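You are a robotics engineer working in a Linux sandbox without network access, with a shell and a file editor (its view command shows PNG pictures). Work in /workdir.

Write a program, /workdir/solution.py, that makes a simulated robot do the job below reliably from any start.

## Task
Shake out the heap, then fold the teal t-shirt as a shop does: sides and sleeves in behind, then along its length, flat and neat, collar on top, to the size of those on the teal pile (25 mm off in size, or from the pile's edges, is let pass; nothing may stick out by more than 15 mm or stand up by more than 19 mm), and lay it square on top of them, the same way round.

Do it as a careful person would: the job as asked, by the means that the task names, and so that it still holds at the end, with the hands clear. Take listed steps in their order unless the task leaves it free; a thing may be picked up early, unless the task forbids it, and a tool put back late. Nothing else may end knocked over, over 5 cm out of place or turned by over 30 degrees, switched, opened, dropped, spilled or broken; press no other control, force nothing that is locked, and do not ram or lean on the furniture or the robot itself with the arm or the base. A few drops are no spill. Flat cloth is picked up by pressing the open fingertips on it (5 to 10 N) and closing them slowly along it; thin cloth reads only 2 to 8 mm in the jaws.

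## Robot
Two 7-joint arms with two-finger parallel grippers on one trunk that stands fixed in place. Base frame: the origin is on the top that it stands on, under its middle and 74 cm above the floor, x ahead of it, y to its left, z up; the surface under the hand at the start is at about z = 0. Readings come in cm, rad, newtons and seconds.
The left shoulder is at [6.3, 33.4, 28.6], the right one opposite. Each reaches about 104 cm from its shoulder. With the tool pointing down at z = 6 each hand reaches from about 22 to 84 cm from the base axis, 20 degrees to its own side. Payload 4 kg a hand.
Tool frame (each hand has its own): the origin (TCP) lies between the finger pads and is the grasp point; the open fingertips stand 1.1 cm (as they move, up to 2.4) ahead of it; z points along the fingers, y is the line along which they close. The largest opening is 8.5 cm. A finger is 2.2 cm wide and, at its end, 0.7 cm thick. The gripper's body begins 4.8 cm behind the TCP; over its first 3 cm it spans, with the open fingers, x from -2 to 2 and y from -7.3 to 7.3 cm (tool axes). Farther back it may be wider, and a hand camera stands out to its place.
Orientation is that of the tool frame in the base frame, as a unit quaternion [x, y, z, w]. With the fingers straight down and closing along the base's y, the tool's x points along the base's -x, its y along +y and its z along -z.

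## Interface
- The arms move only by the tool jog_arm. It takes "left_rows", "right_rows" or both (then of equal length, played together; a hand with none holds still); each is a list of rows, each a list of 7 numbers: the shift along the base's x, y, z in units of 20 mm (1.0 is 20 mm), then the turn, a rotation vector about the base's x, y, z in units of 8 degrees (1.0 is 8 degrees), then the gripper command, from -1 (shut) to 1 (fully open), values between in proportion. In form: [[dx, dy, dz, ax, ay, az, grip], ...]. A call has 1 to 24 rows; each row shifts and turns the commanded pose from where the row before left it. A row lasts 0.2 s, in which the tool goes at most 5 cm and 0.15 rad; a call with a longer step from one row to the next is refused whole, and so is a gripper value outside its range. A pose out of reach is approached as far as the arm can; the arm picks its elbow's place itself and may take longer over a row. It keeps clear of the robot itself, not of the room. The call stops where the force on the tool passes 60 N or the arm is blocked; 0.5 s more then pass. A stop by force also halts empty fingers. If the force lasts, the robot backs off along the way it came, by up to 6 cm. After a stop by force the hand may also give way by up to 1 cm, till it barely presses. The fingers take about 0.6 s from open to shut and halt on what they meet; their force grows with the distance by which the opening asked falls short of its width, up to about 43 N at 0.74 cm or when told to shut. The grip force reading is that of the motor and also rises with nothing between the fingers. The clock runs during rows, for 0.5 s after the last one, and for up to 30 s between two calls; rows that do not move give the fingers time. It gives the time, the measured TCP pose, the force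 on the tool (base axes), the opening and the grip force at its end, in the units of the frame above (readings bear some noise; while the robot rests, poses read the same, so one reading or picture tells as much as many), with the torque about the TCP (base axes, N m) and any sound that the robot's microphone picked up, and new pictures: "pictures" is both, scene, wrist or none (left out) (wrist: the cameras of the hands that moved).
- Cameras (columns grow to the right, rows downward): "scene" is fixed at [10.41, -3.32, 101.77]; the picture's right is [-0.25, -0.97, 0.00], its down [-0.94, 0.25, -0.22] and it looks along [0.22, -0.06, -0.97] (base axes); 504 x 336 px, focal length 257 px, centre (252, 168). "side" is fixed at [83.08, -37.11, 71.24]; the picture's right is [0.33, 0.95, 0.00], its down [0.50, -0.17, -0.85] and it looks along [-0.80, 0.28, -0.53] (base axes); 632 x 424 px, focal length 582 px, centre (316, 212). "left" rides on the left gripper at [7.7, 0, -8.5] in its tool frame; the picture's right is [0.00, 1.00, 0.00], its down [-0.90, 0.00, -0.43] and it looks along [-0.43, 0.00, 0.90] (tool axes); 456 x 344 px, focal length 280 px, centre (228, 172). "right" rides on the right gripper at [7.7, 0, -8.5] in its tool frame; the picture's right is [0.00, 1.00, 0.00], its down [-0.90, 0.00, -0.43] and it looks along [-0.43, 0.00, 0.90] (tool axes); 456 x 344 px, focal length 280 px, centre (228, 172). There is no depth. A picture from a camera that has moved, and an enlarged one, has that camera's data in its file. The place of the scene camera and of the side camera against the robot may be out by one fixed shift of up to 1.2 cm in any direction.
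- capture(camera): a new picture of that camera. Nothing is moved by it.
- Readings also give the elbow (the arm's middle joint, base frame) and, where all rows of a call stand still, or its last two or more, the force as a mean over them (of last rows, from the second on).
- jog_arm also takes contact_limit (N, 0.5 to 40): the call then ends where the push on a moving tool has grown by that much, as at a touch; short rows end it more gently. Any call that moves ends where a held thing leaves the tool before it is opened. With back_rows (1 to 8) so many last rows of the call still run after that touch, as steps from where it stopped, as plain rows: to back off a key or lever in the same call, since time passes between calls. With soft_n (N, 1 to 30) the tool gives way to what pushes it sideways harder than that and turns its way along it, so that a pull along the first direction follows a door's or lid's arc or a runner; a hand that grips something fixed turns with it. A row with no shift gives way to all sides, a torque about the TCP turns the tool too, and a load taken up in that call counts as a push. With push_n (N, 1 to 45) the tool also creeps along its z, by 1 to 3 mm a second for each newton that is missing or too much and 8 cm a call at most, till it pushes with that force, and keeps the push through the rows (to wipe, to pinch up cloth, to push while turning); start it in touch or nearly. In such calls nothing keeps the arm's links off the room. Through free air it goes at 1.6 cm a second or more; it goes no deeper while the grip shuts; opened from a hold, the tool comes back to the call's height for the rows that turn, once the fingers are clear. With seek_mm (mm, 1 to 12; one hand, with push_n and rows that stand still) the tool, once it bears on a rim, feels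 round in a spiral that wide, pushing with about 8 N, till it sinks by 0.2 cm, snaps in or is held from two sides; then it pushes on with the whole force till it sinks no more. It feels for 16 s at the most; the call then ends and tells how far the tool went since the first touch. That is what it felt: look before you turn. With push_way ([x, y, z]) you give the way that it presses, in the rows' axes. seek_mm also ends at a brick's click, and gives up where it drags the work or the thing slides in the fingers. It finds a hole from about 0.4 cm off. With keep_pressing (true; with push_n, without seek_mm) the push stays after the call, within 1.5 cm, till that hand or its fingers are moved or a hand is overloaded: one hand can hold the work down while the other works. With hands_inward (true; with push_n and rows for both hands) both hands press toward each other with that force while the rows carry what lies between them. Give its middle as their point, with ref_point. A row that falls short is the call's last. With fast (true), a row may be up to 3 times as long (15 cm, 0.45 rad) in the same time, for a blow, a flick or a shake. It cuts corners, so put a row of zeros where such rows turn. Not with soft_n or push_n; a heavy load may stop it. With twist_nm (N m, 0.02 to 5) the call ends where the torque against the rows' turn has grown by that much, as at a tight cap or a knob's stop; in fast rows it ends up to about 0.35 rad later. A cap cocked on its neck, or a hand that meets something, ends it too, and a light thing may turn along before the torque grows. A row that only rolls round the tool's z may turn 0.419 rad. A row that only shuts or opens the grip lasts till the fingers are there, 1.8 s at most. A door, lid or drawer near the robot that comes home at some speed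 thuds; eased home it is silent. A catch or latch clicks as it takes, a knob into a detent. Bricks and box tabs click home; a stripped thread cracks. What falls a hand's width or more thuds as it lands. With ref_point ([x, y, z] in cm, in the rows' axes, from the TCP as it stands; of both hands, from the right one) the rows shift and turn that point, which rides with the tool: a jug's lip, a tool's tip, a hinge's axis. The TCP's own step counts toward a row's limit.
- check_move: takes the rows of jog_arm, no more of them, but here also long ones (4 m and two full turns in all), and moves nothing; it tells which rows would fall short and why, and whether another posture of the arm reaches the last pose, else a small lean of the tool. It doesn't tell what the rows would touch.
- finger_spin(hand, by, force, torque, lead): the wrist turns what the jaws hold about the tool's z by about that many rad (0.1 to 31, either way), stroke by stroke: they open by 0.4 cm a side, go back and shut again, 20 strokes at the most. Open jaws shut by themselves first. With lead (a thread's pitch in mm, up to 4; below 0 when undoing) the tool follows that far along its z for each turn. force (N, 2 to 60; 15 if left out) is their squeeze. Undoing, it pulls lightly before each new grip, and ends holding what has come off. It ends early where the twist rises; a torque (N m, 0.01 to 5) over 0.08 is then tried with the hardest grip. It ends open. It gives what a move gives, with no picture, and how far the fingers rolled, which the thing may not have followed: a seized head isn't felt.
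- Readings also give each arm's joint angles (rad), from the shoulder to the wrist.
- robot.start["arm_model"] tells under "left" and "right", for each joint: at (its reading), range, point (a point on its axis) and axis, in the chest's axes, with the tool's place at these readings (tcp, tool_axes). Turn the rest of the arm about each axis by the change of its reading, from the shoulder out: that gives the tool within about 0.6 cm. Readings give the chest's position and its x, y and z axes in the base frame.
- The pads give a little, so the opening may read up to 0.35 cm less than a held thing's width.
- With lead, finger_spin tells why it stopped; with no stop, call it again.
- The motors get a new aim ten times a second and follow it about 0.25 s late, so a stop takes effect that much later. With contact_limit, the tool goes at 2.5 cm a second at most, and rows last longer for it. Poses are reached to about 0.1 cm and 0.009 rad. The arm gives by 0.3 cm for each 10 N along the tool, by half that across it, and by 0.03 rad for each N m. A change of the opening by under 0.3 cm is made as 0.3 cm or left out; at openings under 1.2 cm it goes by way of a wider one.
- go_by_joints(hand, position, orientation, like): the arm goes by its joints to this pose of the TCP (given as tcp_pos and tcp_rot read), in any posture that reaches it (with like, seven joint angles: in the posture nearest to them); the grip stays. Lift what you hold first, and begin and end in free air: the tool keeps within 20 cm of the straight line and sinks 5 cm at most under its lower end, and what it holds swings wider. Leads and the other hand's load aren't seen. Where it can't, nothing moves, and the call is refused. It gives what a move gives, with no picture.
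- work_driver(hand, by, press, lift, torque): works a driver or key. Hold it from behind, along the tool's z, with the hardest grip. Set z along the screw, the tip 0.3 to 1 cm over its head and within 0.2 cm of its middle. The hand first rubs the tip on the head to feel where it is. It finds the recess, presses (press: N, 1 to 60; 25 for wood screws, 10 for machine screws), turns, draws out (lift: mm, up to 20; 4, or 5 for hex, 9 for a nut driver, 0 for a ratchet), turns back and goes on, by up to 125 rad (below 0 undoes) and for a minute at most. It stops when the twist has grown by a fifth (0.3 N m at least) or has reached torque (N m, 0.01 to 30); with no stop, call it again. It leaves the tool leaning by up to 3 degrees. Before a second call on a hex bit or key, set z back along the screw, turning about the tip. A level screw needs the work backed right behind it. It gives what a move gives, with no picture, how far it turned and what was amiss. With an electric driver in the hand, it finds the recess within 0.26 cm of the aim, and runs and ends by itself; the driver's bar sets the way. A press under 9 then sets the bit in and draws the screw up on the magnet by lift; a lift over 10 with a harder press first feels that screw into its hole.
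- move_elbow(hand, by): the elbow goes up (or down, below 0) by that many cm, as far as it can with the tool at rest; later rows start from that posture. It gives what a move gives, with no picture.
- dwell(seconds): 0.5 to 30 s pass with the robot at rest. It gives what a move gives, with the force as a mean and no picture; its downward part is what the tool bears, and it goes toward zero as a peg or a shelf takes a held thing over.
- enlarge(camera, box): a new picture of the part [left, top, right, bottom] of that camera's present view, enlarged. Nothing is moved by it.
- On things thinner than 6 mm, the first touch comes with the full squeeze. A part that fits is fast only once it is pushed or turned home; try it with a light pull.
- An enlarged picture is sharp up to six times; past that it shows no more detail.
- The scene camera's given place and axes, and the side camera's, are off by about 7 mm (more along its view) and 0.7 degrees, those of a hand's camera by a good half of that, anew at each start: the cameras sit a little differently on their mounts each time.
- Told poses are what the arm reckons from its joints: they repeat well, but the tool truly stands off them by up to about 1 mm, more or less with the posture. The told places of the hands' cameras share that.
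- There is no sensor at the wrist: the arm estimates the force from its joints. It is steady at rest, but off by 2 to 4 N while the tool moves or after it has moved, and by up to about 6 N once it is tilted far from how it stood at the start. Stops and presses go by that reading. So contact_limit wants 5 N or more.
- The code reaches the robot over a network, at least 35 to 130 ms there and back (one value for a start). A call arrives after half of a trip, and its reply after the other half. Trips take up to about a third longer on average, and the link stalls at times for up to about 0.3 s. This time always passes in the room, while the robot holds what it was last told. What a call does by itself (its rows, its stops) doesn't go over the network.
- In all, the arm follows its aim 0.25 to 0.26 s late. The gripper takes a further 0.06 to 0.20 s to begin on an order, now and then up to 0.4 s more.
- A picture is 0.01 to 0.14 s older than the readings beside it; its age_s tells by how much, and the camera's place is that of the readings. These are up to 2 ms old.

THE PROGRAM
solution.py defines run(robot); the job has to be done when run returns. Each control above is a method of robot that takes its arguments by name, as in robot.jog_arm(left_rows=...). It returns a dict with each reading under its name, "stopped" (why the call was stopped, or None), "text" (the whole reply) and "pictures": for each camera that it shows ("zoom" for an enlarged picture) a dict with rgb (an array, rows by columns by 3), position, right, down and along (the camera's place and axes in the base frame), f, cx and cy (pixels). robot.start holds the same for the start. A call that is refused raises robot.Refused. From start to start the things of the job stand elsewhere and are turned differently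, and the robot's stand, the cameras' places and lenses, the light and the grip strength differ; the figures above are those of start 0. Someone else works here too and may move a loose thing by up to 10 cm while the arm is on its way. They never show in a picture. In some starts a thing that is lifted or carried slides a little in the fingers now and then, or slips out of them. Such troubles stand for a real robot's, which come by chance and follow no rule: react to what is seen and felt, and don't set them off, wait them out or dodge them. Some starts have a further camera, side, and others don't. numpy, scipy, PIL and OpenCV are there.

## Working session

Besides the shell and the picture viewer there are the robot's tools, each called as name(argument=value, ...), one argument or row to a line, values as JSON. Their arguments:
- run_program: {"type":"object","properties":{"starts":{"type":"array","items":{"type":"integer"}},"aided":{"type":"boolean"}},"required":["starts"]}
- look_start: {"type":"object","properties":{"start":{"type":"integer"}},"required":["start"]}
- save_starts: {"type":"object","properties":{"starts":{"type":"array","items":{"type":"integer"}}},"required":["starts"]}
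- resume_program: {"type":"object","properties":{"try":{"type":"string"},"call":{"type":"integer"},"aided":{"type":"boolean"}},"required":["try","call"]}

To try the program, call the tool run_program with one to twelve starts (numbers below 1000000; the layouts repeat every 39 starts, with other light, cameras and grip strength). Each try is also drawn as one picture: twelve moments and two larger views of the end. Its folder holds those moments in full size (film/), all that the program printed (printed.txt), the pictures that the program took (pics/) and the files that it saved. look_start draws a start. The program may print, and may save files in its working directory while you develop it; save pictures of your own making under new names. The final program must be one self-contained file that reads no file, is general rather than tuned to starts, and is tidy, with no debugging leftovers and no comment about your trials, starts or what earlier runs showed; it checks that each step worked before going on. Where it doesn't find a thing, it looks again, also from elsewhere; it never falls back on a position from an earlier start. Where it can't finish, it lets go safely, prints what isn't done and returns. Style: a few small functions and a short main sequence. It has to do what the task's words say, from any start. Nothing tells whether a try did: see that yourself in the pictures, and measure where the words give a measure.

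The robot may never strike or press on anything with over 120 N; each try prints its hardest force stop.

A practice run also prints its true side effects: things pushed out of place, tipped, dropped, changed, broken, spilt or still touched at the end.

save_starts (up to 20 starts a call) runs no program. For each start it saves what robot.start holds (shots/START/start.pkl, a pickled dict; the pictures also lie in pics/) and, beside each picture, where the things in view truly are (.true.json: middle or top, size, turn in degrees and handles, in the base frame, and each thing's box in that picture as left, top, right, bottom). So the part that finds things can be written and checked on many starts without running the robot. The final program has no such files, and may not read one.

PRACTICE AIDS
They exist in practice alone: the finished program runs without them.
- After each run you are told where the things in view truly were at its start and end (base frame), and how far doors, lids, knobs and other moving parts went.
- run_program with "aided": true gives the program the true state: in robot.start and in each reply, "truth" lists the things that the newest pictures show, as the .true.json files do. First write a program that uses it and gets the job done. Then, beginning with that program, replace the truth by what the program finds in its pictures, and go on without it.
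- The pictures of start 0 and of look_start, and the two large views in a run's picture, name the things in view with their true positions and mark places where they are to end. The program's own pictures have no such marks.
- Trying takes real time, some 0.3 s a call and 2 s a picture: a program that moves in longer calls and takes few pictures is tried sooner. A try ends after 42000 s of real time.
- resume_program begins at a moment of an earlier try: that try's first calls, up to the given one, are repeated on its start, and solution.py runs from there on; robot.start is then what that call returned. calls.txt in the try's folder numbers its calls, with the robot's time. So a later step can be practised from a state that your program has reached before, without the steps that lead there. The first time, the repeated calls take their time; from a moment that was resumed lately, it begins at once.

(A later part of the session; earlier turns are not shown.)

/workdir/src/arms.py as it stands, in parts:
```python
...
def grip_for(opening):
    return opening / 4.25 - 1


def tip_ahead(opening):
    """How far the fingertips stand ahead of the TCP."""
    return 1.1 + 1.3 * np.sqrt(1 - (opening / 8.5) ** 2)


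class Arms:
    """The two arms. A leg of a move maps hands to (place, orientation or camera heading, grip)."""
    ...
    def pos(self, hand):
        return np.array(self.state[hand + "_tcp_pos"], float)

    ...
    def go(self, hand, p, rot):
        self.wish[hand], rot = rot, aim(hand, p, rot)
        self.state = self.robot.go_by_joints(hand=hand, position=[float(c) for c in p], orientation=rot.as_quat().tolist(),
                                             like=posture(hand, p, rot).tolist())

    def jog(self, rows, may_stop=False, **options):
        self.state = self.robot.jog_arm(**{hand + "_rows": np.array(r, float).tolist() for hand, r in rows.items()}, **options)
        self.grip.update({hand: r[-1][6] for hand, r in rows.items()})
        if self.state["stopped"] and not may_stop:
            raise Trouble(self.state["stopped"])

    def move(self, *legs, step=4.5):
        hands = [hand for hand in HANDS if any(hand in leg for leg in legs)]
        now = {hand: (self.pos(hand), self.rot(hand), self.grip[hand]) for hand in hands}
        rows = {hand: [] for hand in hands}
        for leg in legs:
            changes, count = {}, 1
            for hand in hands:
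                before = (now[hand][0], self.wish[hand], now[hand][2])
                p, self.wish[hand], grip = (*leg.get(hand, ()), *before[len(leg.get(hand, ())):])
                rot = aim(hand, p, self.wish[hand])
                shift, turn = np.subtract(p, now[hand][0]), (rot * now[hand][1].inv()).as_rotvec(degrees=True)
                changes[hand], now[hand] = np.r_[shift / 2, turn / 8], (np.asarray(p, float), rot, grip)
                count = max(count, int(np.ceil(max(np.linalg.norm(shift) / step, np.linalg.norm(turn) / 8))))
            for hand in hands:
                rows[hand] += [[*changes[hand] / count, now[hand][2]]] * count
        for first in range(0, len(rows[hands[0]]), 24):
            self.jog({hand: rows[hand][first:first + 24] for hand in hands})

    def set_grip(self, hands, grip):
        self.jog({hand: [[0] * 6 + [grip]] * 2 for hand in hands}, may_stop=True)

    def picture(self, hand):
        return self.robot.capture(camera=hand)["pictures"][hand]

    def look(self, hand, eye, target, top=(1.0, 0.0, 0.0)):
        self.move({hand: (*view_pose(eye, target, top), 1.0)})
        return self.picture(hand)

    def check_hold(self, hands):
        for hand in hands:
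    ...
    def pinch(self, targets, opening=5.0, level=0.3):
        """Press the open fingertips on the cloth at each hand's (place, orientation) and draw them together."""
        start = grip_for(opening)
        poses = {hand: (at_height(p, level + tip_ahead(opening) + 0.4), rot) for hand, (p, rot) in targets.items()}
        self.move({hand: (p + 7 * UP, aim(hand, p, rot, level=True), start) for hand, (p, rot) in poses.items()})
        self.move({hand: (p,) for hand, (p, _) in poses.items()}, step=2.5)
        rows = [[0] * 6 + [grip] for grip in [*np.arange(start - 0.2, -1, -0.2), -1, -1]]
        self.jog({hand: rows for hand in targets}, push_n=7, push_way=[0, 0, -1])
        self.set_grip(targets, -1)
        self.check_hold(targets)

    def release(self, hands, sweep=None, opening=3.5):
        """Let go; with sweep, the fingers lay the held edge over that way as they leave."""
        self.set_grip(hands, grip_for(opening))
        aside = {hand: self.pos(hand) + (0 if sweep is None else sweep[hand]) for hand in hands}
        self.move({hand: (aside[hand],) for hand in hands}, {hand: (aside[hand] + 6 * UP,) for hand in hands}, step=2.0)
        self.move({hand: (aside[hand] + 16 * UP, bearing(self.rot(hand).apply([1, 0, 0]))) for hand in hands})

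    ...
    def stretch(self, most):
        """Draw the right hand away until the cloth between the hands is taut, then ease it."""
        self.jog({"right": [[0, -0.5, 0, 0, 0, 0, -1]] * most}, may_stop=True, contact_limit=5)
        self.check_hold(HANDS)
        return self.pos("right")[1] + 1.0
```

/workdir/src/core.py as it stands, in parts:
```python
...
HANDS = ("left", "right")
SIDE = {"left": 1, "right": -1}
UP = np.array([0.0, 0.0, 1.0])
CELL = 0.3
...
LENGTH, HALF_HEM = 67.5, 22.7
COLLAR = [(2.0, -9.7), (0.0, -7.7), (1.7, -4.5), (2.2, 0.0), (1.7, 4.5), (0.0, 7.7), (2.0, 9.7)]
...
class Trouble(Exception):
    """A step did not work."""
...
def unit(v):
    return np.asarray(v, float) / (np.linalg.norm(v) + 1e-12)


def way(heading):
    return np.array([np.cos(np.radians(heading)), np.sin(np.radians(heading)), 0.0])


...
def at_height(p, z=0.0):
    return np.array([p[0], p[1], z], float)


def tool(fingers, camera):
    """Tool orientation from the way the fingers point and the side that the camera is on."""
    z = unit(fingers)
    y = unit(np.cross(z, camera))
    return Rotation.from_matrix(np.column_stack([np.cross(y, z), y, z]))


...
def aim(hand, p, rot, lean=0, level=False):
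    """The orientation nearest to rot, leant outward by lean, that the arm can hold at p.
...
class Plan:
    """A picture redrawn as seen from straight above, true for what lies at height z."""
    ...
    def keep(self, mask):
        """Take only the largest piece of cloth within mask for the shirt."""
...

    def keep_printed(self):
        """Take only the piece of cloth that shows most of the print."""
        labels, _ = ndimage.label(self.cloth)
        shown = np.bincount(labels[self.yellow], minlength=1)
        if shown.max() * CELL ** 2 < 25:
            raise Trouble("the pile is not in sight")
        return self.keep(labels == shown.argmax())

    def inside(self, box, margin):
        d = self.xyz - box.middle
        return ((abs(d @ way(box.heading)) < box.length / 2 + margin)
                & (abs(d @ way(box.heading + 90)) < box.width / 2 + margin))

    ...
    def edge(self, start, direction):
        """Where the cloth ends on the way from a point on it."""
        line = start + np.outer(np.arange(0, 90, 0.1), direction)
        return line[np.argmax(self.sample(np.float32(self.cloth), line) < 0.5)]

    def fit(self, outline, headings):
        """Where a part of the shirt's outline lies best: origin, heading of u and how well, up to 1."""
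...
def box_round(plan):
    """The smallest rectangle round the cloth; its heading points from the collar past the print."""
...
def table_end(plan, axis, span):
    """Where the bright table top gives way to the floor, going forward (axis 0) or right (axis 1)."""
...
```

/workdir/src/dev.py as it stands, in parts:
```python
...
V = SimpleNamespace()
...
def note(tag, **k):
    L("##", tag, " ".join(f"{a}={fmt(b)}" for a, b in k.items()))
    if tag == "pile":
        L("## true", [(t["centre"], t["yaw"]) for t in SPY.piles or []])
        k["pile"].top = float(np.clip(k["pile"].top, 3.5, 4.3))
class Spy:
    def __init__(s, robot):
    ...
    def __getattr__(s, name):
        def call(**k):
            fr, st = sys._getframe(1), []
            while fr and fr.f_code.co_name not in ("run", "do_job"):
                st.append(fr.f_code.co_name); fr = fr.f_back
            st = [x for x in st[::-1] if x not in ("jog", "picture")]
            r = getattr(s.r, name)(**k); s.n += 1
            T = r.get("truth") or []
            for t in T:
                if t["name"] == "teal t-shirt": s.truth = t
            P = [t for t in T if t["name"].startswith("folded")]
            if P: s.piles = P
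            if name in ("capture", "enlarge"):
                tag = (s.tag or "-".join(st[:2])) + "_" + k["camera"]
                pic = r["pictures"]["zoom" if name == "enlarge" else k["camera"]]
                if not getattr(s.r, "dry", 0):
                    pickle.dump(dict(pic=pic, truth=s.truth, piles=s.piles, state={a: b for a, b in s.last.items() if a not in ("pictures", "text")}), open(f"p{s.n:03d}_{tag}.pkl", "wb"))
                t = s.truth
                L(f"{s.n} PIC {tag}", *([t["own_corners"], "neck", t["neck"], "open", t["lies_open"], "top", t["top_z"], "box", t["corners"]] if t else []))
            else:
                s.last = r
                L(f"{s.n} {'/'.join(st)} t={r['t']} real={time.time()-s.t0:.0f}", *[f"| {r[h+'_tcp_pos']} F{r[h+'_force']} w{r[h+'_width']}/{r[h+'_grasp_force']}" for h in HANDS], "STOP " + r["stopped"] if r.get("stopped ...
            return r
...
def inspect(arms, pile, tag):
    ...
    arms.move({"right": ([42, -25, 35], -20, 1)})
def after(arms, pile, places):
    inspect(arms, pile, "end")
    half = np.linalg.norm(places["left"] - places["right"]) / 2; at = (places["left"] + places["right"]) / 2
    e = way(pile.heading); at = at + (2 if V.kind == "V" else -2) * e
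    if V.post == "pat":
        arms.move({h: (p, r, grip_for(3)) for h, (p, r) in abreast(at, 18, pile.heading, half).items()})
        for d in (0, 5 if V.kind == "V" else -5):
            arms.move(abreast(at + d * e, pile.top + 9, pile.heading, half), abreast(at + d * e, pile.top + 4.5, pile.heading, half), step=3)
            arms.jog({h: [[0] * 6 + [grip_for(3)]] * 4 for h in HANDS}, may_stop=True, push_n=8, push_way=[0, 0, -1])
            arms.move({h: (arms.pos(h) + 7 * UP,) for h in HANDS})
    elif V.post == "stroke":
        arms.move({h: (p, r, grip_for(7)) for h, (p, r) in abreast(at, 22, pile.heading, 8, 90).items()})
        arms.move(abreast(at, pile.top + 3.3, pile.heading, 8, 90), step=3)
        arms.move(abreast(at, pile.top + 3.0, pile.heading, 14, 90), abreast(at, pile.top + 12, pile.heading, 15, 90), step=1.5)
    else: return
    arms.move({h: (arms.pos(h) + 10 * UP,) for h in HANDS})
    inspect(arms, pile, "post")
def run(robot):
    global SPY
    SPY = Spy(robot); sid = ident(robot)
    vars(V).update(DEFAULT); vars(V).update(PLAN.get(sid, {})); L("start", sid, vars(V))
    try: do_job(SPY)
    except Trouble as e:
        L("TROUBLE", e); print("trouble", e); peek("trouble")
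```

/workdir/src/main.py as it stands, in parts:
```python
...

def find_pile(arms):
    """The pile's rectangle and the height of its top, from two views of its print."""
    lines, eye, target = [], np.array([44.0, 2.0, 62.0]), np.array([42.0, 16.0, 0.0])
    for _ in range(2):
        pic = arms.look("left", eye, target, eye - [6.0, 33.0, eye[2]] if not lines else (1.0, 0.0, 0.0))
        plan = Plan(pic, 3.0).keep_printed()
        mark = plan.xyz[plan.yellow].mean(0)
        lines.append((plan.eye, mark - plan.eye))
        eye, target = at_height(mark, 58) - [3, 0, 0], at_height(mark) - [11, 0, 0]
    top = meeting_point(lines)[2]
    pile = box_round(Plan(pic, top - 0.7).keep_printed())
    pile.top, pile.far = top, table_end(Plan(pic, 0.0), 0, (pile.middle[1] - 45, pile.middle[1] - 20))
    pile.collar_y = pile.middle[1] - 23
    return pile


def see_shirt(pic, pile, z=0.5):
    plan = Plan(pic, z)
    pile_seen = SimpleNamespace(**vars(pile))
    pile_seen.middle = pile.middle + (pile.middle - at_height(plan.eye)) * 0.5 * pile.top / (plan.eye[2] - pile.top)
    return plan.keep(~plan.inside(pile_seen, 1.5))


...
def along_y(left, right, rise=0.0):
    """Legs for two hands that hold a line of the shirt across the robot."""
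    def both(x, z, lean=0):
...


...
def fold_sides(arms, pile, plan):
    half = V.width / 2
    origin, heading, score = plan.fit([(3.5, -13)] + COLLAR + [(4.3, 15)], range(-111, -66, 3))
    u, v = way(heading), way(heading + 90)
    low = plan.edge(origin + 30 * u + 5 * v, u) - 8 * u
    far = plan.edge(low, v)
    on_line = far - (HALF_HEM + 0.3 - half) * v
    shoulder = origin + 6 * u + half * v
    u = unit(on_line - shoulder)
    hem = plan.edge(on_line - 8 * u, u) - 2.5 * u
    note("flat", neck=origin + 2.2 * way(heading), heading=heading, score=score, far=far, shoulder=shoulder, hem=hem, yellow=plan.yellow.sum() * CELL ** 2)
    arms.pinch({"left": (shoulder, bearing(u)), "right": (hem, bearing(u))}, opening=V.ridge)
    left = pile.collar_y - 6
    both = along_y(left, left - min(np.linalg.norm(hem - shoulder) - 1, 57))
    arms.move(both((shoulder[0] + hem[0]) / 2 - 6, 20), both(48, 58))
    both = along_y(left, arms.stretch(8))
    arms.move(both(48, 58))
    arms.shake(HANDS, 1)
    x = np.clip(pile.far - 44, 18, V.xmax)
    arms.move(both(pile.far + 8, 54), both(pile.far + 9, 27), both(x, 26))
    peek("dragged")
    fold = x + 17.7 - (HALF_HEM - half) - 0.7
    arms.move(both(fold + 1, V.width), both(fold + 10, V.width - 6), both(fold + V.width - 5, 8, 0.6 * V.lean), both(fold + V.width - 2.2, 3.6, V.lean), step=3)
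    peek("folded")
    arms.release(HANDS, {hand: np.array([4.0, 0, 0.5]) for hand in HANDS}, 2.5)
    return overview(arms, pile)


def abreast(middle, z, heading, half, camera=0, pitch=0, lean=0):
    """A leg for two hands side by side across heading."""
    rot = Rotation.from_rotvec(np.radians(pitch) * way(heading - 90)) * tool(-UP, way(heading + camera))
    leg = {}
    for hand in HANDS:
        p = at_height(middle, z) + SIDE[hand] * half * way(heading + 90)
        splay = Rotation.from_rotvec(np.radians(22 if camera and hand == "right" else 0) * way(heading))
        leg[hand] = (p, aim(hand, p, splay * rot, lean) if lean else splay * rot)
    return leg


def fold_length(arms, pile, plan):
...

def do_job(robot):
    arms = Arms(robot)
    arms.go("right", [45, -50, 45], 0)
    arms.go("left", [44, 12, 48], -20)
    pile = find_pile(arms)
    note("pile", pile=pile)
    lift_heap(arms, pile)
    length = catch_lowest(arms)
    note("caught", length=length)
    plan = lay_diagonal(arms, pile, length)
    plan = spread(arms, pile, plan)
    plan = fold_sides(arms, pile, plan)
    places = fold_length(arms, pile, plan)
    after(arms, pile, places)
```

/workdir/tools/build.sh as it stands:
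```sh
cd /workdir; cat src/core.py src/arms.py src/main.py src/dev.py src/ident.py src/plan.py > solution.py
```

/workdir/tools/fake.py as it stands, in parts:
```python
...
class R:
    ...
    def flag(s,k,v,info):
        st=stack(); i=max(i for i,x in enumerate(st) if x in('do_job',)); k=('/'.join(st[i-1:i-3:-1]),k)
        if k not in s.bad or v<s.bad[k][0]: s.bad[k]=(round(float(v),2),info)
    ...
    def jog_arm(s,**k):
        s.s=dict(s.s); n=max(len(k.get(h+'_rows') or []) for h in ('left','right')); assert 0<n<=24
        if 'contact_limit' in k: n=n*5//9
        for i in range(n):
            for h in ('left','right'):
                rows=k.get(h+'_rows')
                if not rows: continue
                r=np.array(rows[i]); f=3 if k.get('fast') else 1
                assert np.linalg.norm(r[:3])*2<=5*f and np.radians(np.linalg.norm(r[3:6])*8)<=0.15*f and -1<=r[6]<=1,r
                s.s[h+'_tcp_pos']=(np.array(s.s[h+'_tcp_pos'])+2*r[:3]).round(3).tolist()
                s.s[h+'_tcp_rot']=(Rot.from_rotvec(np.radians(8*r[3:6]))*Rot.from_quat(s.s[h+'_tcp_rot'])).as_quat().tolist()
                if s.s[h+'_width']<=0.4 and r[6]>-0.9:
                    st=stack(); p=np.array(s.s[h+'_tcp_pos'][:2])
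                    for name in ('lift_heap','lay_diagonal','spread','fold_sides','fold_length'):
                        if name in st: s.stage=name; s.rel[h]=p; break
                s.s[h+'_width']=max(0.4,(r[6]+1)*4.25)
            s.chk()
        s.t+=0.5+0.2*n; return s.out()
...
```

View /tmp/a.png

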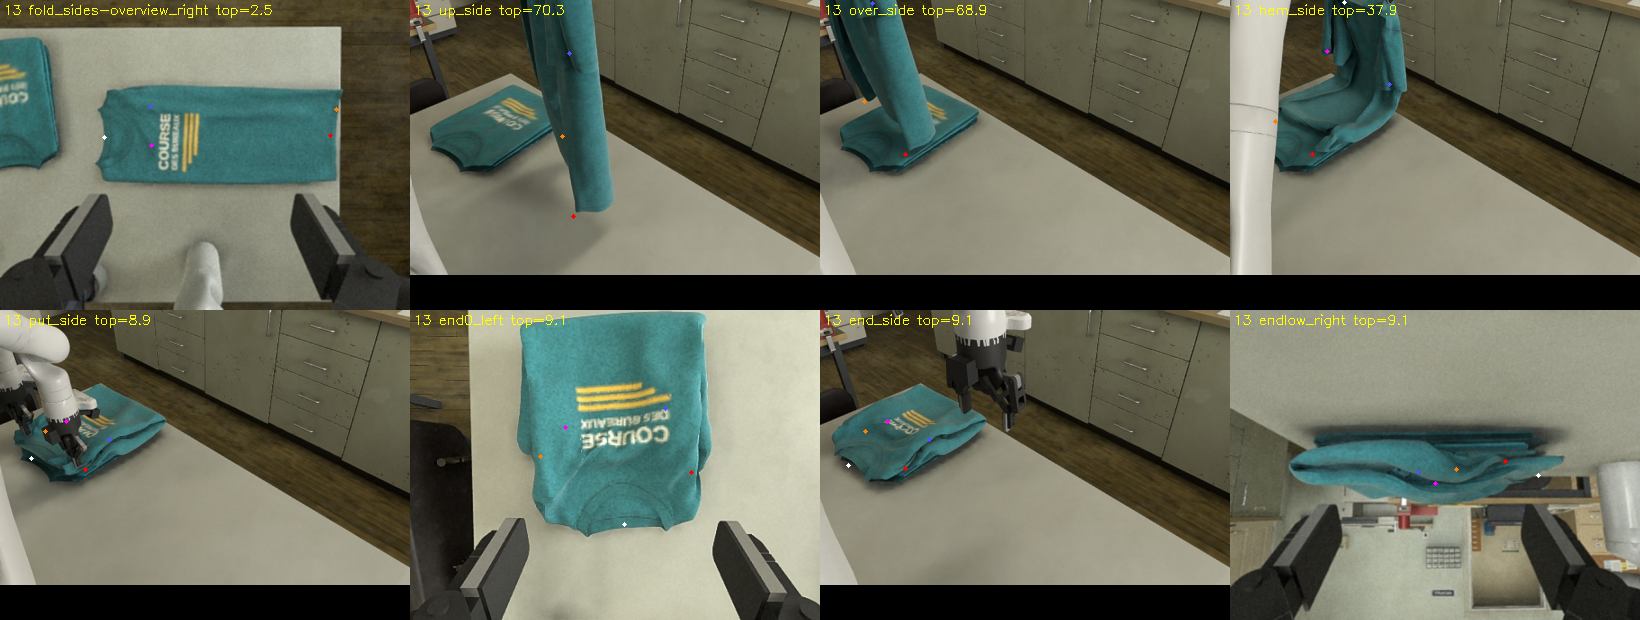

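```bash
cd /workdir; mkdir -p old; cp -r src old/src8; python - <<'E'
import re
c=open('src/core.py').read()
a=c.index('    def keep_printed'); b=c.index('    def inside')
c=c[:a]+'''    def keep_pile(self):
        """Take only the piece of cloth that is most like a rectangle with the print on it."""
        labels, _ = ndimage.label(self.cloth)
        printed = np.nonzero(np.bincount(labels[self.yellow], minlength=1) * CELL ** 2 > 25)[0]
        fill = {k: (labels == k).sum() / np.prod(cv2.minAreaRect(np.argwhere(labels == k))[1]) for k in printed}
        if max(fill.values(), default=0) < 0.88:
            raise Trouble("the pile is not in sight")
        return self.keep(labels == max(fill, key=fill.get))

'''+c[b:]
open('src/core.py','w').write(c)

c=open('src/arms.py').read()
c=c.replace('''            self.jog({hand: rows[hand][first:first + 24] for hand in hands})
''','''            self.jog({hand: rows[hand][first:first + 24] for hand in hands})
        for hand in hands:
            if np.linalg.norm(self.pos(hand) - now[hand][0]) > 2.5:
                note("SHORT", hand=hand, want=now[hand][0], text=self.state["text"])
''')
c=c.replace("[*np.arange(start - 0.2, -1, -0.2), -1, -1]]","[*np.arange(start - 0.2, -0.85, -0.2), -1]]")
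c=c.replace('''    def set_grip(self, hands, grip):
        self.jog({hand: [[0] * 6 + [grip]] * 2 for hand in hands}, may_stop=True)
''','''    def set_grip(self, hands, grip):
        self.jog({hand: [[0] * 6 + [grip]] * 2 for hand in hands}, may_stop=True)

    def feel_height(self, hand, p):
        """The height of what lies under p, by touch."""
        self.move({hand: (at_height(p, 14), 0, -1)})
        self.jog({hand: [[0, 0, -0.25, 0, 0, 0, -1]] * 24}, may_stop=True, contact_limit=6)
        height = self.pos(hand)[2] - tip_ahead(0)
        self.move({hand: (at_height(p, 20),)})
        return height
''')
open('src/arms.py','w').write(c)

c=open('src/main.py').read()
a=c.index('def find_pile'); b=c.index('def see_shirt')
c=c[:a]+'''def find_pile(arms):
    """The pile's rectangle, the height of its top and the table's far end."""
    for x, y in ((38, 26), (46, 8), (34, 44), (50, 26)):
        try:
            middle = box_round(Plan(arms.look("left", [x, y, 70], [x - 2, y, 0]), 3.0).keep_pile()).middle
            break
        except Trouble:
            continue
    else:
        raise Trouble("no pile of folded shirts is in sight")
    top = arms.feel_height("left", middle)
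    pic = arms.look("left", at_height(middle, 58) + [2, 0, 0], middle - [6, 0, 0])
    pile = box_round(Plan(pic, top - 0.7).keep_pile())
    pile.top, pile.far = top, table_end(Plan(pic, 0.0), 0, (pile.middle[1] - 45, pile.middle[1] - 20))
    pile.collar_y = pile.middle[1] - 23
    return pile


'''+c[b:]
c=c.replace("    both = along_y(left, arms.stretch(8))\n","    both = along_y(left, left - np.linalg.norm(hem - shoulder) - V.taut)\n")
a=c.index('def abreast'); b=c.index('def do_job')
c=c[:a]+'''def abreast(middle, z, heading, half, splay=(0, 0), lean=0):
    """A leg for two hands side by side across heading, their wrists leant apart."""
    leg = {}
    for hand, camera, tilt in zip(HANDS, V.cams, splay):
        p = at_height(middle, z) + SIDE[hand] * half * way(heading + 90)
        rot = Rotation.from_rotvec(np.radians(-SIDE[hand] * tilt) * way(heading)) * tool(-UP, way(heading + camera))
        leg[hand] = (p, aim(hand, p, rot, lean) if lean else rot)
    return leg


def take_shoulders(arms, plan):
    box = box_round(plan)
    heading = -90 + (box.heading + 180) % 180 - 90
    neck, _, score = plan.fit(COLLAR, heading + np.arange(-9, 10, 3))
    u, v = way(heading), way(heading + 90)
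    origin = box.middle + u * ((neck - box.middle) @ u)
    sides = {d: [plan.edge(origin + d * u, s * v) for s in (1, -1)] for d in (8, 14, 20, 28, 37, 50, 62)}
    note("strip", neck=neck + 2.2 * u, score=score, off=(neck - origin) @ v, box=box, widths=[np.linalg.norm(a - b) for a, b in sides.values()],
         mids=[((a + b) / 2 - origin) @ v for a, b in sides.values()])
    at = np.mean(sides[14], 0) + (V.u0 - 14) * u
    grips = abreast(at, 3, heading, V.half, V.pinch_splay)
    if V.seq:
        arms.pinch({"right": grips["right"]}, V.opening, 0.6)
        arms.move({"right": abreast(at, 5, heading, V.half, (0, 25))["right"]})
        arms.pinch({"left": grips["left"]}, V.opening, 0.6)
    else:
        arms.pinch(grips, V.opening, 0.6)
    return at, heading


def lay_on_pile(arms, pile, at, heading):
    e, m, top, length, half, u = way(pile.heading), pile.middle, pile.top, 37.2, V.half - V.slack, way(heading)
    mid = np.array([max(at[0], 42), at[1] - 8, 0])
    hang = LENGTH - V.u0 - V.gather
    arms.move(abreast(at + 8 * u, 22, heading, half, V.splay, 15), abreast(mid, 48, 0.6 * heading, half, V.splay, 25),
              abreast(mid + [2, 4, 0], hang + 9, 0.15 * heading, half, V.splay))
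    peek("up")
    fold, rest = length / 2, length - V.u0 - V.gather
    hem = fold - (LENGTH - length - 2) + V.hem

    def over(x, z):
        return abreast(m + x * e, top + z, pile.heading, half, V.splay)

    arms.move(over(hem + 1, hang + 4), step=3)
    peek("over", ("side",))
    arms.move(over(hem + 2, hang), over(hem + 12, hang - 7), over(fold + 3, rest + 3), step=3)
    peek("hem", ("side",))
    arms.move(*[over(fold - r * np.cos(np.radians(t)), V.low + r * np.sin(np.radians(t)))
                for t, r in ((75, rest - 2), (55, rest - 3), (35, rest - 2.5), (15, rest - 0.5), (1, rest))], step=3)
    peek("put", ("side",))
    let_go(arms, pile)


def let_go(arms, pile):
    e = way(pile.heading)
    away = {hand: (-e if camera == 90 else SIDE[hand] * way(pile.heading + 90) if camera == 0 else unit(SIDE[hand] * way(pile.heading + 90) - e))
            for hand, camera in zip(HANDS, V.cams)}
    if V.release == "spread":
        arms.move({hand: (at_height(arms.pos(hand), pile.top + 2.4 + V.press),) for hand in HANDS}, step=1)
        openings = np.arange(1.5, V.opening + 1.1, 1.0)
        before = np.r_[0.5, openings[:-1]]
        arms.jog({hand: [[*(away[hand] * (b - a) / 4 + UP * (tip_ahead(b) - tip_ahead(a)) / 2), 0, 0, 0, grip_for(b)] for a, b in zip(before, openings)]
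                  for hand in HANDS}, may_stop=True)
        peek("spread", ("side",))
        arms.move({hand: (arms.pos(hand) + 8 * UP,) for hand in HANDS}, step=2)
    elif V.release == "sweep":
        arms.release(HANDS, {hand: 4 * away[hand] for hand in HANDS}, 2.5)
    else:
        arms.release(HANDS, None, 6)


def pat_down(arms, pile, gap=1.3):
    """Pat the folds along both sides and the far end with the open fingertips."""
    e, n, z = way(pile.heading), way(pile.heading + 90), pile.top + tip_ahead(8.5) + gap
    legs = []
    spots = [(x, 12, 90) for x in (-10, -5.8, 7, 11.2)] + [(16.5, 9, 0)]
    for x, half, camera in spots:
        def both(h):
            return {hand: (at_height(pile.middle + x * e + SIDE[hand] * half * n, z + h), pile.heading + camera, 1) for hand in HANDS}
        if not legs:
            arms.move(both(14))
        legs += [both(6), both(0), both(0), both(6)]
    arms.move(*legs, step=3)
    arms.move(both(16))


'''+c[b:]
c=c.replace('''    places = fold_length(arms, pile, plan)
    after(arms, pile, places)''','''    lay_on_pile(arms, pile, *take_shoulders(arms, plan))
    inspect(arms, pile, "end")
    pat_down(arms, pile, V.gap)
    inspect(arms, pile, "post")''')
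open('src/main.py','w').write(c)

c=open('src/dev.py').read()
a=c.index('def after'); b=c.index('def run')
c=c[:a]+c[b:]
c=c.replace('''        k["pile"].top = float(np.clip(k["pile"].top, 3.5, 4.3))\n''','')
a=c.index('                if not getattr(s.r, "dry", 0):'); b=c.index('                t = s.truth')
c=c[:a]+c[b:]
c=c.replace('    try: do_job(SPY)','    try: (globals().get("test_job") or do_job)(SPY)')
open('src/dev.py','w').write(c)
E
cat > src/plan.py <<'E'
DEFAULT = dict(xmax=22, width=27.5, ridge=5.0, lean=25, taut=2.0, half=7.0, u0=8.5, cams=(0, 0), seq=0, pinch_splay=(0, 0), splay=(15, 15), opening=5.0,
               slack=0, gather=0, hem=-2, low=3.4, release="spread", press=1.0, gap=1.3)
A = dict(cams=(0, 0), seq=1)
B = dict(cams=(90, 90), pinch_splay=(8, 28), splay=(10, 28), gather=1.5)
C = dict(cams=(45, -45), seq=1, gather=1)
PLAN = {7: B, 30: dict(A), 2: A, 3: B, 5: C, 8: A, 25: B, 0: C, 13: A, 23: B, 19: dict(A, half=6), 1: dict(B, half=6)}
def test_job(robot):
    arms = Arms(robot)
    arms.go("right", [45, -50, 45], 0)
    arms.go("left", [44, 12, 48], -20)
    pile = find_pile(arms)
    note("pile", pile=pile)
    arms.move({"left": ([38, pile.middle[1] + 6, 42], 0, 1), "right": ([42, -36, 40], -20, 1)})
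    at = np.array([min(42, pile.far - 22), pile.collar_y - 10, 0])
    g = abreast(at, 20, -90, V.half, (0, 25) if V.seq else V.pinch_splay)
    arms.move({"right": (*g["right"], -1)}); arms.move({"left": (*g["left"], 0.2)}); arms.set_grip(HANDS, -1)
    global peek
    peek = lambda *a: note(a[0], l=arms.state["left_joint angles"], r=arms.state["right_joint angles"])
    lay_on_pile(arms, pile, at, -90)
    pat_down(arms, pile, 1.3)
E
sh tools/build.sh; sed -i "s/for name in ('lift_heap','lay_diagonal','spread','fold_sides','fold_length')/for name in ('lift_heap','lay_diagonal','spread','fold_sides','lay_on_pile')/; s/if x in('do_job',))/if x in('do_job','test_job'))/" tools/fake.py
python tools/fake.py 7 30 2 3 5 8 25 0 13 23 19 1
```

```text
start 7 time 57 lay_on_pile
start 30 time 60 lay_on_pile
    ('move/jog', 'lim right') (-0.05, ([35.0, -3.0, 20.0], [1.1, 0.3, 0.0, 2.1, 0.6, 0.7, -3.1]))
    ('move/jog', 'arms') (2.58, [[48.0, 0.0, 22.0], [35.0, -3.0, 20.0], 42, 43])
    ('set_grip/jog', 'lim right') (-0.05, ([35.0, -3.0, 20.0], [1.1, 0.3, 0.0, 2.1, 0.6, 0.7, -3.1]))
    ('lay_on_pile/move', 'lim right') (-0.02, ([35.0, -7.0, 21.0], [1.0, 0.1, 0.0, 2.2, 0.6, 0.6, -3.1]))
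start 2 time 59 lay_on_pile
    ('move/jog', 'lim right') (-0.07, ([35.0, 7.0, 20.0], [1.2, 0.4, 0.0, 1.8, 0.6, 0.8, -3.1]))
    ('move/jog', 'arms') (2.58, [[48.0, 10.0, 22.0], [35.0, 7.0, 20.0], 42, 43])
    ('set_grip/jog', 'lim right') (-0.07, ([35.0, 7.0, 20.0], [1.2, 0.4, 0.0, 1.8, 0.6, 0.8, -3.1]))
    ('lay_on_pile/move', 'lim right') (-0.07, ([35.0, 3.0, 21.0], [1.1, 0.3, 0.0, 2.0, 0.6, 0.7, -3.1]))
start 3 time 57 lay_on_pile
start 5 time 61 lay_on_pile
    ('move/jog', 'lim right') (-0.06, ([36.0, -2.0, 24.0], [1.0, 0.2, 0.0, 1.9, 0.4, 0.8, 3.1]))
    ('lay_on_pile/move', 'lim right') (-0.04, ([36.0, -3.0, 35.0], [0.9, -0.1, 0.0, 2.0, 0.3, 0.7, 3.1]))
start 8 time 59 lay_on_pile
    ('move/jog', 'lim right') (-0.07, ([35.0, 4.0, 20.0], [1.2, 0.4, 0.0, 1.9, 0.6, 0.8, -3.1]))
    ('move/jog', 'arms') (2.58, [[48.0, 7.0, 22.0], [35.0, 4.0, 20.0], 42, 43])
    ('set_grip/jog', 'lim right') (-0.07, ([35.0, 4.0, 20.0], [1.2, 0.4, 0.0, 1.9, 0.6, 0.8, -3.1]))
    ('lay_on_pile/move', 'lim right') (-0.06, ([35.0, -0.0, 21.0], [1.1, 0.2, 0.0, 2.0, 0.6, 0.7, -3.1]))
start 25 time 57 lay_on_pile
start 0 time 61 lay_on_pile
    ('move/jog', 'lim right') (-0.01, ([31.0, -14.0, 24.0], [0.9, -0.1, 0.0, 2.3, 0.4, 0.7, -3.1]))
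    ('lay_on_pile/move', 'lim right') (-0.08, ([30.0, -18.0, 29.0], [0.8, -0.3, 0.0, 2.3, 0.3, 0.8, 3.1]))
    ('lay_on_pile/move', 'lim left') (-0.17, ([26.0, 31.0, 67.0], [-1.0, -0.3, 0.0, 1.0, -0.8, 2.2, -0.3]))
start 13 time 59 lay_on_pile
    ('move/jog', 'arms') (2.58, [[48.0, -7.0, 22.0], [35.0, -11.0, 20.0], 42, 43])
start 23 time 56 lay_on_pile
start 19 time 60 lay_on_pile
    ('move/jog', 'lim right') (-0.09, ([34.0, 7.0, 20.0], [1.2, 0.4, 0.0, 1.8, 0.6, 0.9, -3.1]))
    ('move/jog', 'arms') (0.97, [[45.0, 11.0, 22.0], [34.0, 7.0, 20.0], 42, 43])
    ('set_grip/jog', 'lim right') (-0.09, ([34.0, 7.0, 20.0], [1.2, 0.4, 0.0, 1.8, 0.6, 0.9, -3.1]))
    ('set_grip/jog', 'arms') (1.1, [[46.0, 7.0, 20.0], [34.0, 7.0, 20.0], 42, 43])
    ('lay_on_pile/move', 'lim right') (-0.09, ([34.0, 3.0, 21.0], [1.1, 0.3, 0.0, 2.0, 0.6, 0.7, 3.1]))
    ('lay_on_pile/move', 'arms') (1.37, [[46.0, 3.0, 21.0], [34.0, 3.0, 21.0], 42, 43])
    ('lay_on_pile/let_go', 'arms') (1.41, [[31.0, 46.0, 8.0], [32.0, 34.0, 8.0], 42, 43])
start 1 time 57 lay_on_pile
    ('move/jog', 'arms') (3.0, [[47.0, 1.0, 22.0], [36.0, -3.0, 20.0], 39, 40])
```

```bash
cd /workdir; sed -i 's/A = dict(cams=(0, 0), seq=1)/A = dict(cams=(0, 180), seq=1)/; s/C = dict(cams=(45, -45)/C = dict(cams=(45, 135)/' src/plan.py; sed -i 's/if camera == 0 else unit/if camera % 180 == 0 else unit/' src/main.py; sh tools/build.sh; python tools/fake.py 7 30 2 3 5 8 25 0 13 23 19 1
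```

```text
start 7 time 57 lay_on_pile
start 30 time 60 lay_on_pile
    ('move/jog', 'arms') (2.58, [[48.0, 0.0, 22.0], [35.0, -3.0, 20.0], 42, 42])
start 2 time 60 lay_on_pile
    ('move/jog', 'arms') (2.58, [[48.0, 10.0, 22.0], [35.0, 7.0, 20.0], 42, 42])
start 3 time 57 lay_on_pile
start 5 time 58 lay_on_pile
    ('move/jog', 'arms') (2.35, [[46.0, 17.0, 26.0], [35.0, 7.0, 20.0], 42, 40])
start 8 time 60 lay_on_pile
    ('move/jog', 'arms') (2.58, [[48.0, 7.0, 22.0], [35.0, 4.0, 20.0], 42, 42])
start 25 time 57 lay_on_pile
start 0 time 57 lay_on_pile
    ('lay_on_pile/move', 'lim left') (-0.17, ([26.0, 31.0, 67.0], [-1.0, -0.3, 0.0, 1.0, -0.8, 2.2, -0.3]))
start 13 time 60 lay_on_pile
    ('move/jog', 'arms') (2.58, [[48.0, -7.0, 22.0], [35.0, -11.0, 20.0], 42, 42])
start 23 time 56 lay_on_pile
start 19 time 60 lay_on_pile
    ('move/jog', 'arms') (0.97, [[45.0, 11.0, 22.0], [34.0, 7.0, 20.0], 42, 42])
    ('set_grip/jog', 'arms') (1.1, [[46.0, 7.0, 20.0], [34.0, 7.0, 20.0], 42, 42])
    ('lay_on_pile/move', 'arms') (1.37, [[46.0, 3.0, 21.0], [34.0, 3.0, 21.0], 42, 42])
    ('lay_on_pile/let_go', 'arms') (1.41, [[31.0, 46.0, 8.0], [32.0, 34.0, 8.0], 42, 42])
start 1 time 57 lay_on_pile
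    ('move/jog', 'arms') (3.0, [[47.0, 1.0, 22.0], [36.0, -3.0, 20.0], 39, 40])
```

run_program(
  starts=[7,30,2,3,5,8,25,0,13,23,19,1],
  aided=true,
)

```text
start 7: the program ran to its end; ended at 71 s after 28 calls; force stops 0; side effects: none; picture: runs/009_start7/film.png
truly, at the start (base frame, cm): teal t-shirt middle [21.0, -4.1, 4.4], its own corners (two of the hem, then the upper outer ends) [[30.4, -3.1, 0.4], [19.9, -6.0, 0.2], [28.8, 8.9, 1.2], [27.9, -10.0, 0.1]], the middle of its top edge [9.8, -1.0, 0.4], 12% lying open; folded teal t-shirt middle [44.4, 30.3, 2.9], turned 96.0 degrees; folded teal t-shirt middle [42.8, 30.3, 0.9], turned 93.0 degrees
truly, at the end (base frame, cm): teal t-shirt middle [21.0, -4.1, 4.4], its own corners (two of the hem, then the upper outer ends) [[30.4, -3.1, 0.4], [19.9, -6.0, 0.2], [28.8, 8.9, 1.2], [27.9, -10.0, 0.1]], the middle of its top edge [9.8, -1.0, 0.4], 12% lying open; folded teal t-shirt middle [44.4, 30.3, 2.9], turned 96.0 degrees; folded teal t-shirt middle [42.8, 30.3, 0.9], turned 93.0 degrees

start 30: the program ran to its end; ended at 79 s after 25 calls; force stops 0; side effects: none; picture: runs/009_start30/film.png
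truly, at the start (base frame, cm): teal t-shirt middle [28.5, -6.2, 4.4], its own corners (two of the hem, then the upper outer ends) [[37.6, -3.8, 0.4], [27.8, -8.3, 0.2], [34.3, 7.8, 1.2], [36.2, -11.0, 0.1]], the middle of its top edge [17.1, -4.9, 0.4], 12% lying open; folded teal t-shirt middle [48.3, 29.9, 2.9], turned 81.0 degrees; folded teal t-shirt middle [46.9, 31.1, 0.9], turned 79.0 degrees
truly, at the end (base frame, cm): teal t-shirt middle [28.5, -6.2, 4.4], its own corners (two of the hem, then the upper outer ends) [[37.6, -3.8, 0.4], [27.8, -8.3, 0.2], [34.3, 7.8, 1.2], [36.2, -11.0, 0.1]], the middle of its top edge [17.1, -4.9, 0.4], 12% lying open; folded teal t-shirt middle [48.3, 29.9, 2.9], turned 81.0 degrees; folded teal t-shirt middle [46.9, 31.1, 0.9], turned 79.0 degrees

start 2: the program ran to its end; ended at 79 s after 25 calls; force stops 0; side effects: none; picture: runs/009_start2/film.png
truly, at the start (base frame, cm): teal t-shirt middle [21.3, 5.7, 4.4], its own corners (two of the hem, then the upper outer ends) [[30.7, 6.4, 0.4], [20.2, 3.8, 0.2], [29.5, 18.5, 1.2], [28.1, -0.4, 0.1]], the middle of its top edge [10.3, 9.0, 0.4], 12% lying open; folded teal t-shirt middle [46.4, 39.9, 2.9], turned 94.0 degrees; folded teal t-shirt middle [44.7, 40.2, 0.9], turned 91.0 degrees
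truly, at the end (base frame, cm): teal t-shirt middle [21.3, 5.7, 4.4], its own corners (two of the hem, then the upper outer ends) [[30.7, 6.4, 0.4], [20.2, 3.8, 0.2], [29.5, 18.5, 1.2], [28.1, -0.4, 0.1]], the middle of its top edge [10.3, 9.0, 0.4], 12% lying open; folded teal t-shirt middle [46.3, 40.0, 2.9], turned 95.0 degrees; folded teal t-shirt middle [44.7, 40.2, 0.9], turned 92.0 degrees

start 3: the program ran to its end; ended at 77 s after 28 calls; force stops 0; side effects: none; picture: runs/009_start3/film.png
truly, at the start (base frame, cm): teal t-shirt middle [27.3, 5.2, 4.4], its own corners (two of the hem, then the upper outer ends) [[36.6, 6.3, 0.4], [26.3, 3.3, 0.2], [35.0, 18.3, 1.2], [34.3, -0.6, 0.1]], the middle of its top edge [16.2, 8.2, 0.4], 12% lying open; folded teal t-shirt middle [48.7, 39.5, 2.9], turned 86.0 degrees; folded teal t-shirt middle [47.1, 40.9, 0.9], turned 83.0 degrees
truly, at the end (base frame, cm): teal t-shirt middle [27.3, 5.2, 4.4], its own corners (two of the hem, then the upper outer ends) [[36.6, 6.3, 0.4], [26.3, 3.3, 0.2], [35.0, 18.3, 1.2], [34.3, -0.6, 0.1]], the middle of its top edge [16.2, 8.2, 0.4], 12% lying open; folded teal t-shirt middle [48.7, 39.5, 2.9], turned 86.0 degrees; folded teal t-shirt middle [47.1, 40.9, 0.9], turned 83.0 degrees

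start 5: the program ran to its end; ended at 78 s after 25 calls; force stops 0; side effects: none; picture: runs/009_start5/film.png
truly, at the start (base frame, cm): teal t-shirt middle [35.9, 4.1, 4.4], its own corners (two of the hem, then the upper outer ends) [[45.1, 6.1, 0.4], [35.1, 2.0, 0.2], [42.2, 17.8, 1.2], [43.5, -1.0, 0.1]], the middle of its top edge [24.5, 5.8, 0.4], 12% lying open; folded teal t-shirt middle [48.3, 39.8, 2.9], turned 94.0 degrees; folded teal t-shirt middle [46.7, 40.1, 0.9], turned 91.0 degrees
truly, at the end (base frame, cm): teal t-shirt middle [35.9, 4.1, 4.4], its own corners (two of the hem, then the upper outer ends) [[45.1, 6.1, 0.4], [35.1, 2.0, 0.2], [42.2, 17.8, 1.2], [43.5, -1.0, 0.1]], the middle of its top edge [24.5, 5.8, 0.4], 12% lying open; folded teal t-shirt middle [48.3, 39.8, 2.9], turned 94.0 degrees; folded teal t-shirt middle [46.7, 40.1, 0.9], turned 91.0 degrees

start 8: the program ran to its end; ended at 78 s after 25 calls; force stops 0; side effects: none; picture: runs/009_start8/film.png
truly, at the start (base frame, cm): teal t-shirt middle [57.8, -12.2, 4.4], its own corners (two of the hem, then the upper outer ends) [[57.0, -2.8, 0.3], [59.6, -13.2, 0.2], [45.2, -4.1, 1.2], [63.7, -5.3, 0.1]], the middle of its top edge [54.6, -23.1, 0.5], 12% lying open
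truly, at the end (base frame, cm): teal t-shirt middle [57.8, -12.2, 4.4], its own corners (two of the hem, then the upper outer ends) [[57.0, -2.8, 0.3], [59.6, -13.2, 0.2], [45.2, -4.1, 1.2], [63.7, -5.3, 0.1]], the middle of its top edge [54.6, -23.1, 0.5], 12% lying open; folded teal t-shirt middle [49.7, 36.6, 2.9], turned 91.0 degrees; folded teal t-shirt middle [47.9, 37.3, 0.9], turned 88.0 degrees

start 25: the program ran to its end; ended at 71 s after 28 calls; force stops 0; side effects: none; picture: runs/009_start25/film.png
truly, at the start (base frame, cm): teal t-shirt middle [48.2, -13.9, 4.4], its own corners (two of the hem, then the upper outer ends) [[49.0, -23.2, 0.3], [46.4, -12.8, 0.2], [60.7, -21.9, 1.2], [42.3, -20.7, 0.1]], the middle of its top edge [51.4, -2.9, 0.5], 12% lying open
truly, at the end (base frame, cm): teal t-shirt middle [48.2, -13.9, 4.4], its own corners (two of the hem, then the upper outer ends) [[49.0, -23.2, 0.3], [46.4, -12.8, 0.2], [60.7, -21.9, 1.2], [42.3, -20.7, 0.1]], the middle of its top edge [51.4, -2.9, 0.5], 12% lying open; folded teal t-shirt middle [43.0, 34.9, 2.9], turned 90.0 degrees; folded teal t-shirt middle [41.3, 35.8, 0.9], turned 87.0 degrees

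start 0: the program ran to its end; ended at 75 s after 25 calls; force stops 0; side effects: none; picture: runs/009_start0/film.png
truly, at the start (base frame, cm): teal t-shirt middle [18.2, -11.7, 4.4], its own corners (two of the hem, then the upper outer ends) [[27.6, -12.3, 0.4], [16.8, -13.4, 0.2], [28.1, -0.2, 1.2], [24.0, -18.6, 0.1]], the middle of its top edge [7.7, -6.9, 0.4], 12% lying open; folded teal t-shirt middle [36.9, 24.4, 2.9], turned 90.0 degrees; folded teal t-shirt middle [35.1, 25.3, 0.9], turned 87.0 degrees
truly, at the end (base frame, cm): teal t-shirt middle [18.2, -11.7, 4.4], its own corners (two of the hem, then the upper outer ends) [[27.6, -12.3, 0.4], [16.8, -13.4, 0.2], [28.1, -0.2, 1.2], [24.0, -18.6, 0.1]], the middle of its top edge [7.7, -6.9, 0.4], 12% lying open; folded teal t-shirt middle [36.9, 24.4, 2.9], turned 90.0 degrees; folded teal t-shirt middle [35.1, 25.3, 0.9], turned 87.0 degrees

start 13: the program ran to its end; ended at 80 s after 25 calls; force stops 0; side effects: none; picture: runs/009_start13/film.png
truly, at the start (base frame, cm): teal t-shirt middle [53.2, -28.8, 4.4], its own corners (two of the hem, then the upper outer ends) [[54.0, -38.2, 0.3], [51.4, -27.8, 0.2], [65.8, -36.9, 1.2], [47.3, -35.7, 0.1]], the middle of its top edge [56.4, -17.9, 0.5], 12% lying open; folded teal t-shirt middle [49.8, 22.4, 2.9], turned 97.0 degrees; folded teal t-shirt middle [48.1, 22.3, 0.9], turned 94.0 degrees
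truly, at the end (base frame, cm): teal t-shirt middle [53.2, -28.8, 4.4], its own corners (two of the hem, then the upper outer ends) [[54.0, -38.2, 0.3], [51.4, -27.8, 0.2], [65.8, -36.9, 1.2], [47.3, -35.7, 0.1]], the middle of its top edge [56.4, -17.9, 0.5], 12% lying open; folded teal t-shirt middle [49.8, 22.4, 2.9], turned 97.0 degrees; folded teal t-shirt middle [48.1, 22.3, 0.9], turned 94.0 degrees

start 23: the program ran to its end; ended at 77 s after 25 calls; force stops 0; side effects: none; picture: runs/009_start23/film.png
truly, at the start (base frame, cm): teal t-shirt middle [34.7, -15.7, 4.4], its own corners (two of the hem, then the upper outer ends) [[43.9, -17.9, 0.4], [33.1, -17.2, 0.2], [46.5, -6.2, 1.2], [39.3, -23.6, 0.1]], the middle of its top edge [25.3, -9.1, 0.4], 12% lying open; folded teal t-shirt middle [50.3, 20.2, 2.9], turned 92.0 degrees; folded teal t-shirt middle [48.5, 20.8, 0.9], turned 89.0 degrees
truly, at the end (base frame, cm): teal t-shirt middle [34.7, -15.7, 4.4], its own corners (two of the hem, then the upper outer ends) [[43.9, -17.9, 0.4], [33.1, -17.2, 0.2], [46.5, -6.2, 1.2], [39.3, -23.6, 0.1]], the middle of its top edge [25.3, -9.1, 0.4], 12% lying open; folded teal t-shirt middle [50.3, 20.2, 2.9], turned 92.0 degrees; folded teal t-shirt middle [48.5, 20.8, 0.9], turned 89.0 degrees

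start 19: the program ran to its end; ended at 80 s after 25 calls; force stops 0; side effects: none; picture: runs/009_start19/film.png
truly, at the start (base frame, cm): teal t-shirt middle [17.0, 4.4, 4.4], its own corners (two of the hem, then the upper outer ends) [[26.3, 2.4, 0.4], [15.5, 2.9, 0.2], [28.5, 14.4, 1.2], [21.8, -3.3, 0.1]], the middle of its top edge [7.4, 10.7, 0.4], 12% lying open; folded teal t-shirt middle [41.4, 40.4, 2.9], turned 93.0 degrees; folded teal t-shirt middle [39.7, 40.7, 0.9], turned 91.0 degrees
truly, at the end (base frame, cm): teal t-shirt middle [17.0, 4.4, 4.4], its own corners (two of the hem, then the upper outer ends) [[26.3, 2.4, 0.4], [15.5, 2.9, 0.2], [28.5, 14.4, 1.2], [21.8, -3.3, 0.1]], the middle of its top edge [7.4, 10.7, 0.4], 12% lying open; folded teal t-shirt middle [41.4, 40.4, 2.9], turned 93.0 degrees; folded teal t-shirt middle [39.7, 40.7, 0.9], turned 91.0 degrees

start 1: the program ran to its end; ended at 69 s after 27 calls; force stops 0; side effects: none; picture: runs/009_start1/film.png
truly, at the start (base frame, cm): teal t-shirt middle [26.4, -3.8, 4.4], its own corners (two of the hem, then the upper outer ends) [[35.8, -2.7, 0.4], [25.4, -5.8, 0.2], [34.0, 9.3, 1.2], [33.4, -9.6, 0.1]], the middle of its top edge [15.2, -1.0, 0.4], 12% lying open; folded teal t-shirt middle [50.3, 30.3, 2.9], turned 89.0 degrees; folded teal t-shirt middle [48.6, 31.2, 0.9], turned 86.0 degrees
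truly, at the end (base frame, cm): teal t-shirt middle [26.4, -3.8, 4.4], its own corners (two of the hem, then the upper outer ends) [[35.8, -2.7, 0.4], [25.4, -5.8, 0.2], [34.0, 9.3, 1.2], [33.4, -9.6, 0.1]], the middle of its top edge [15.2, -1.0, 0.4], 12% lying open; folded teal t-shirt middle [50.3, 30.3, 2.9], turned 89.0 degrees; folded teal t-shirt middle [48.6, 31.2, 0.9], turned 86.0 degrees
```

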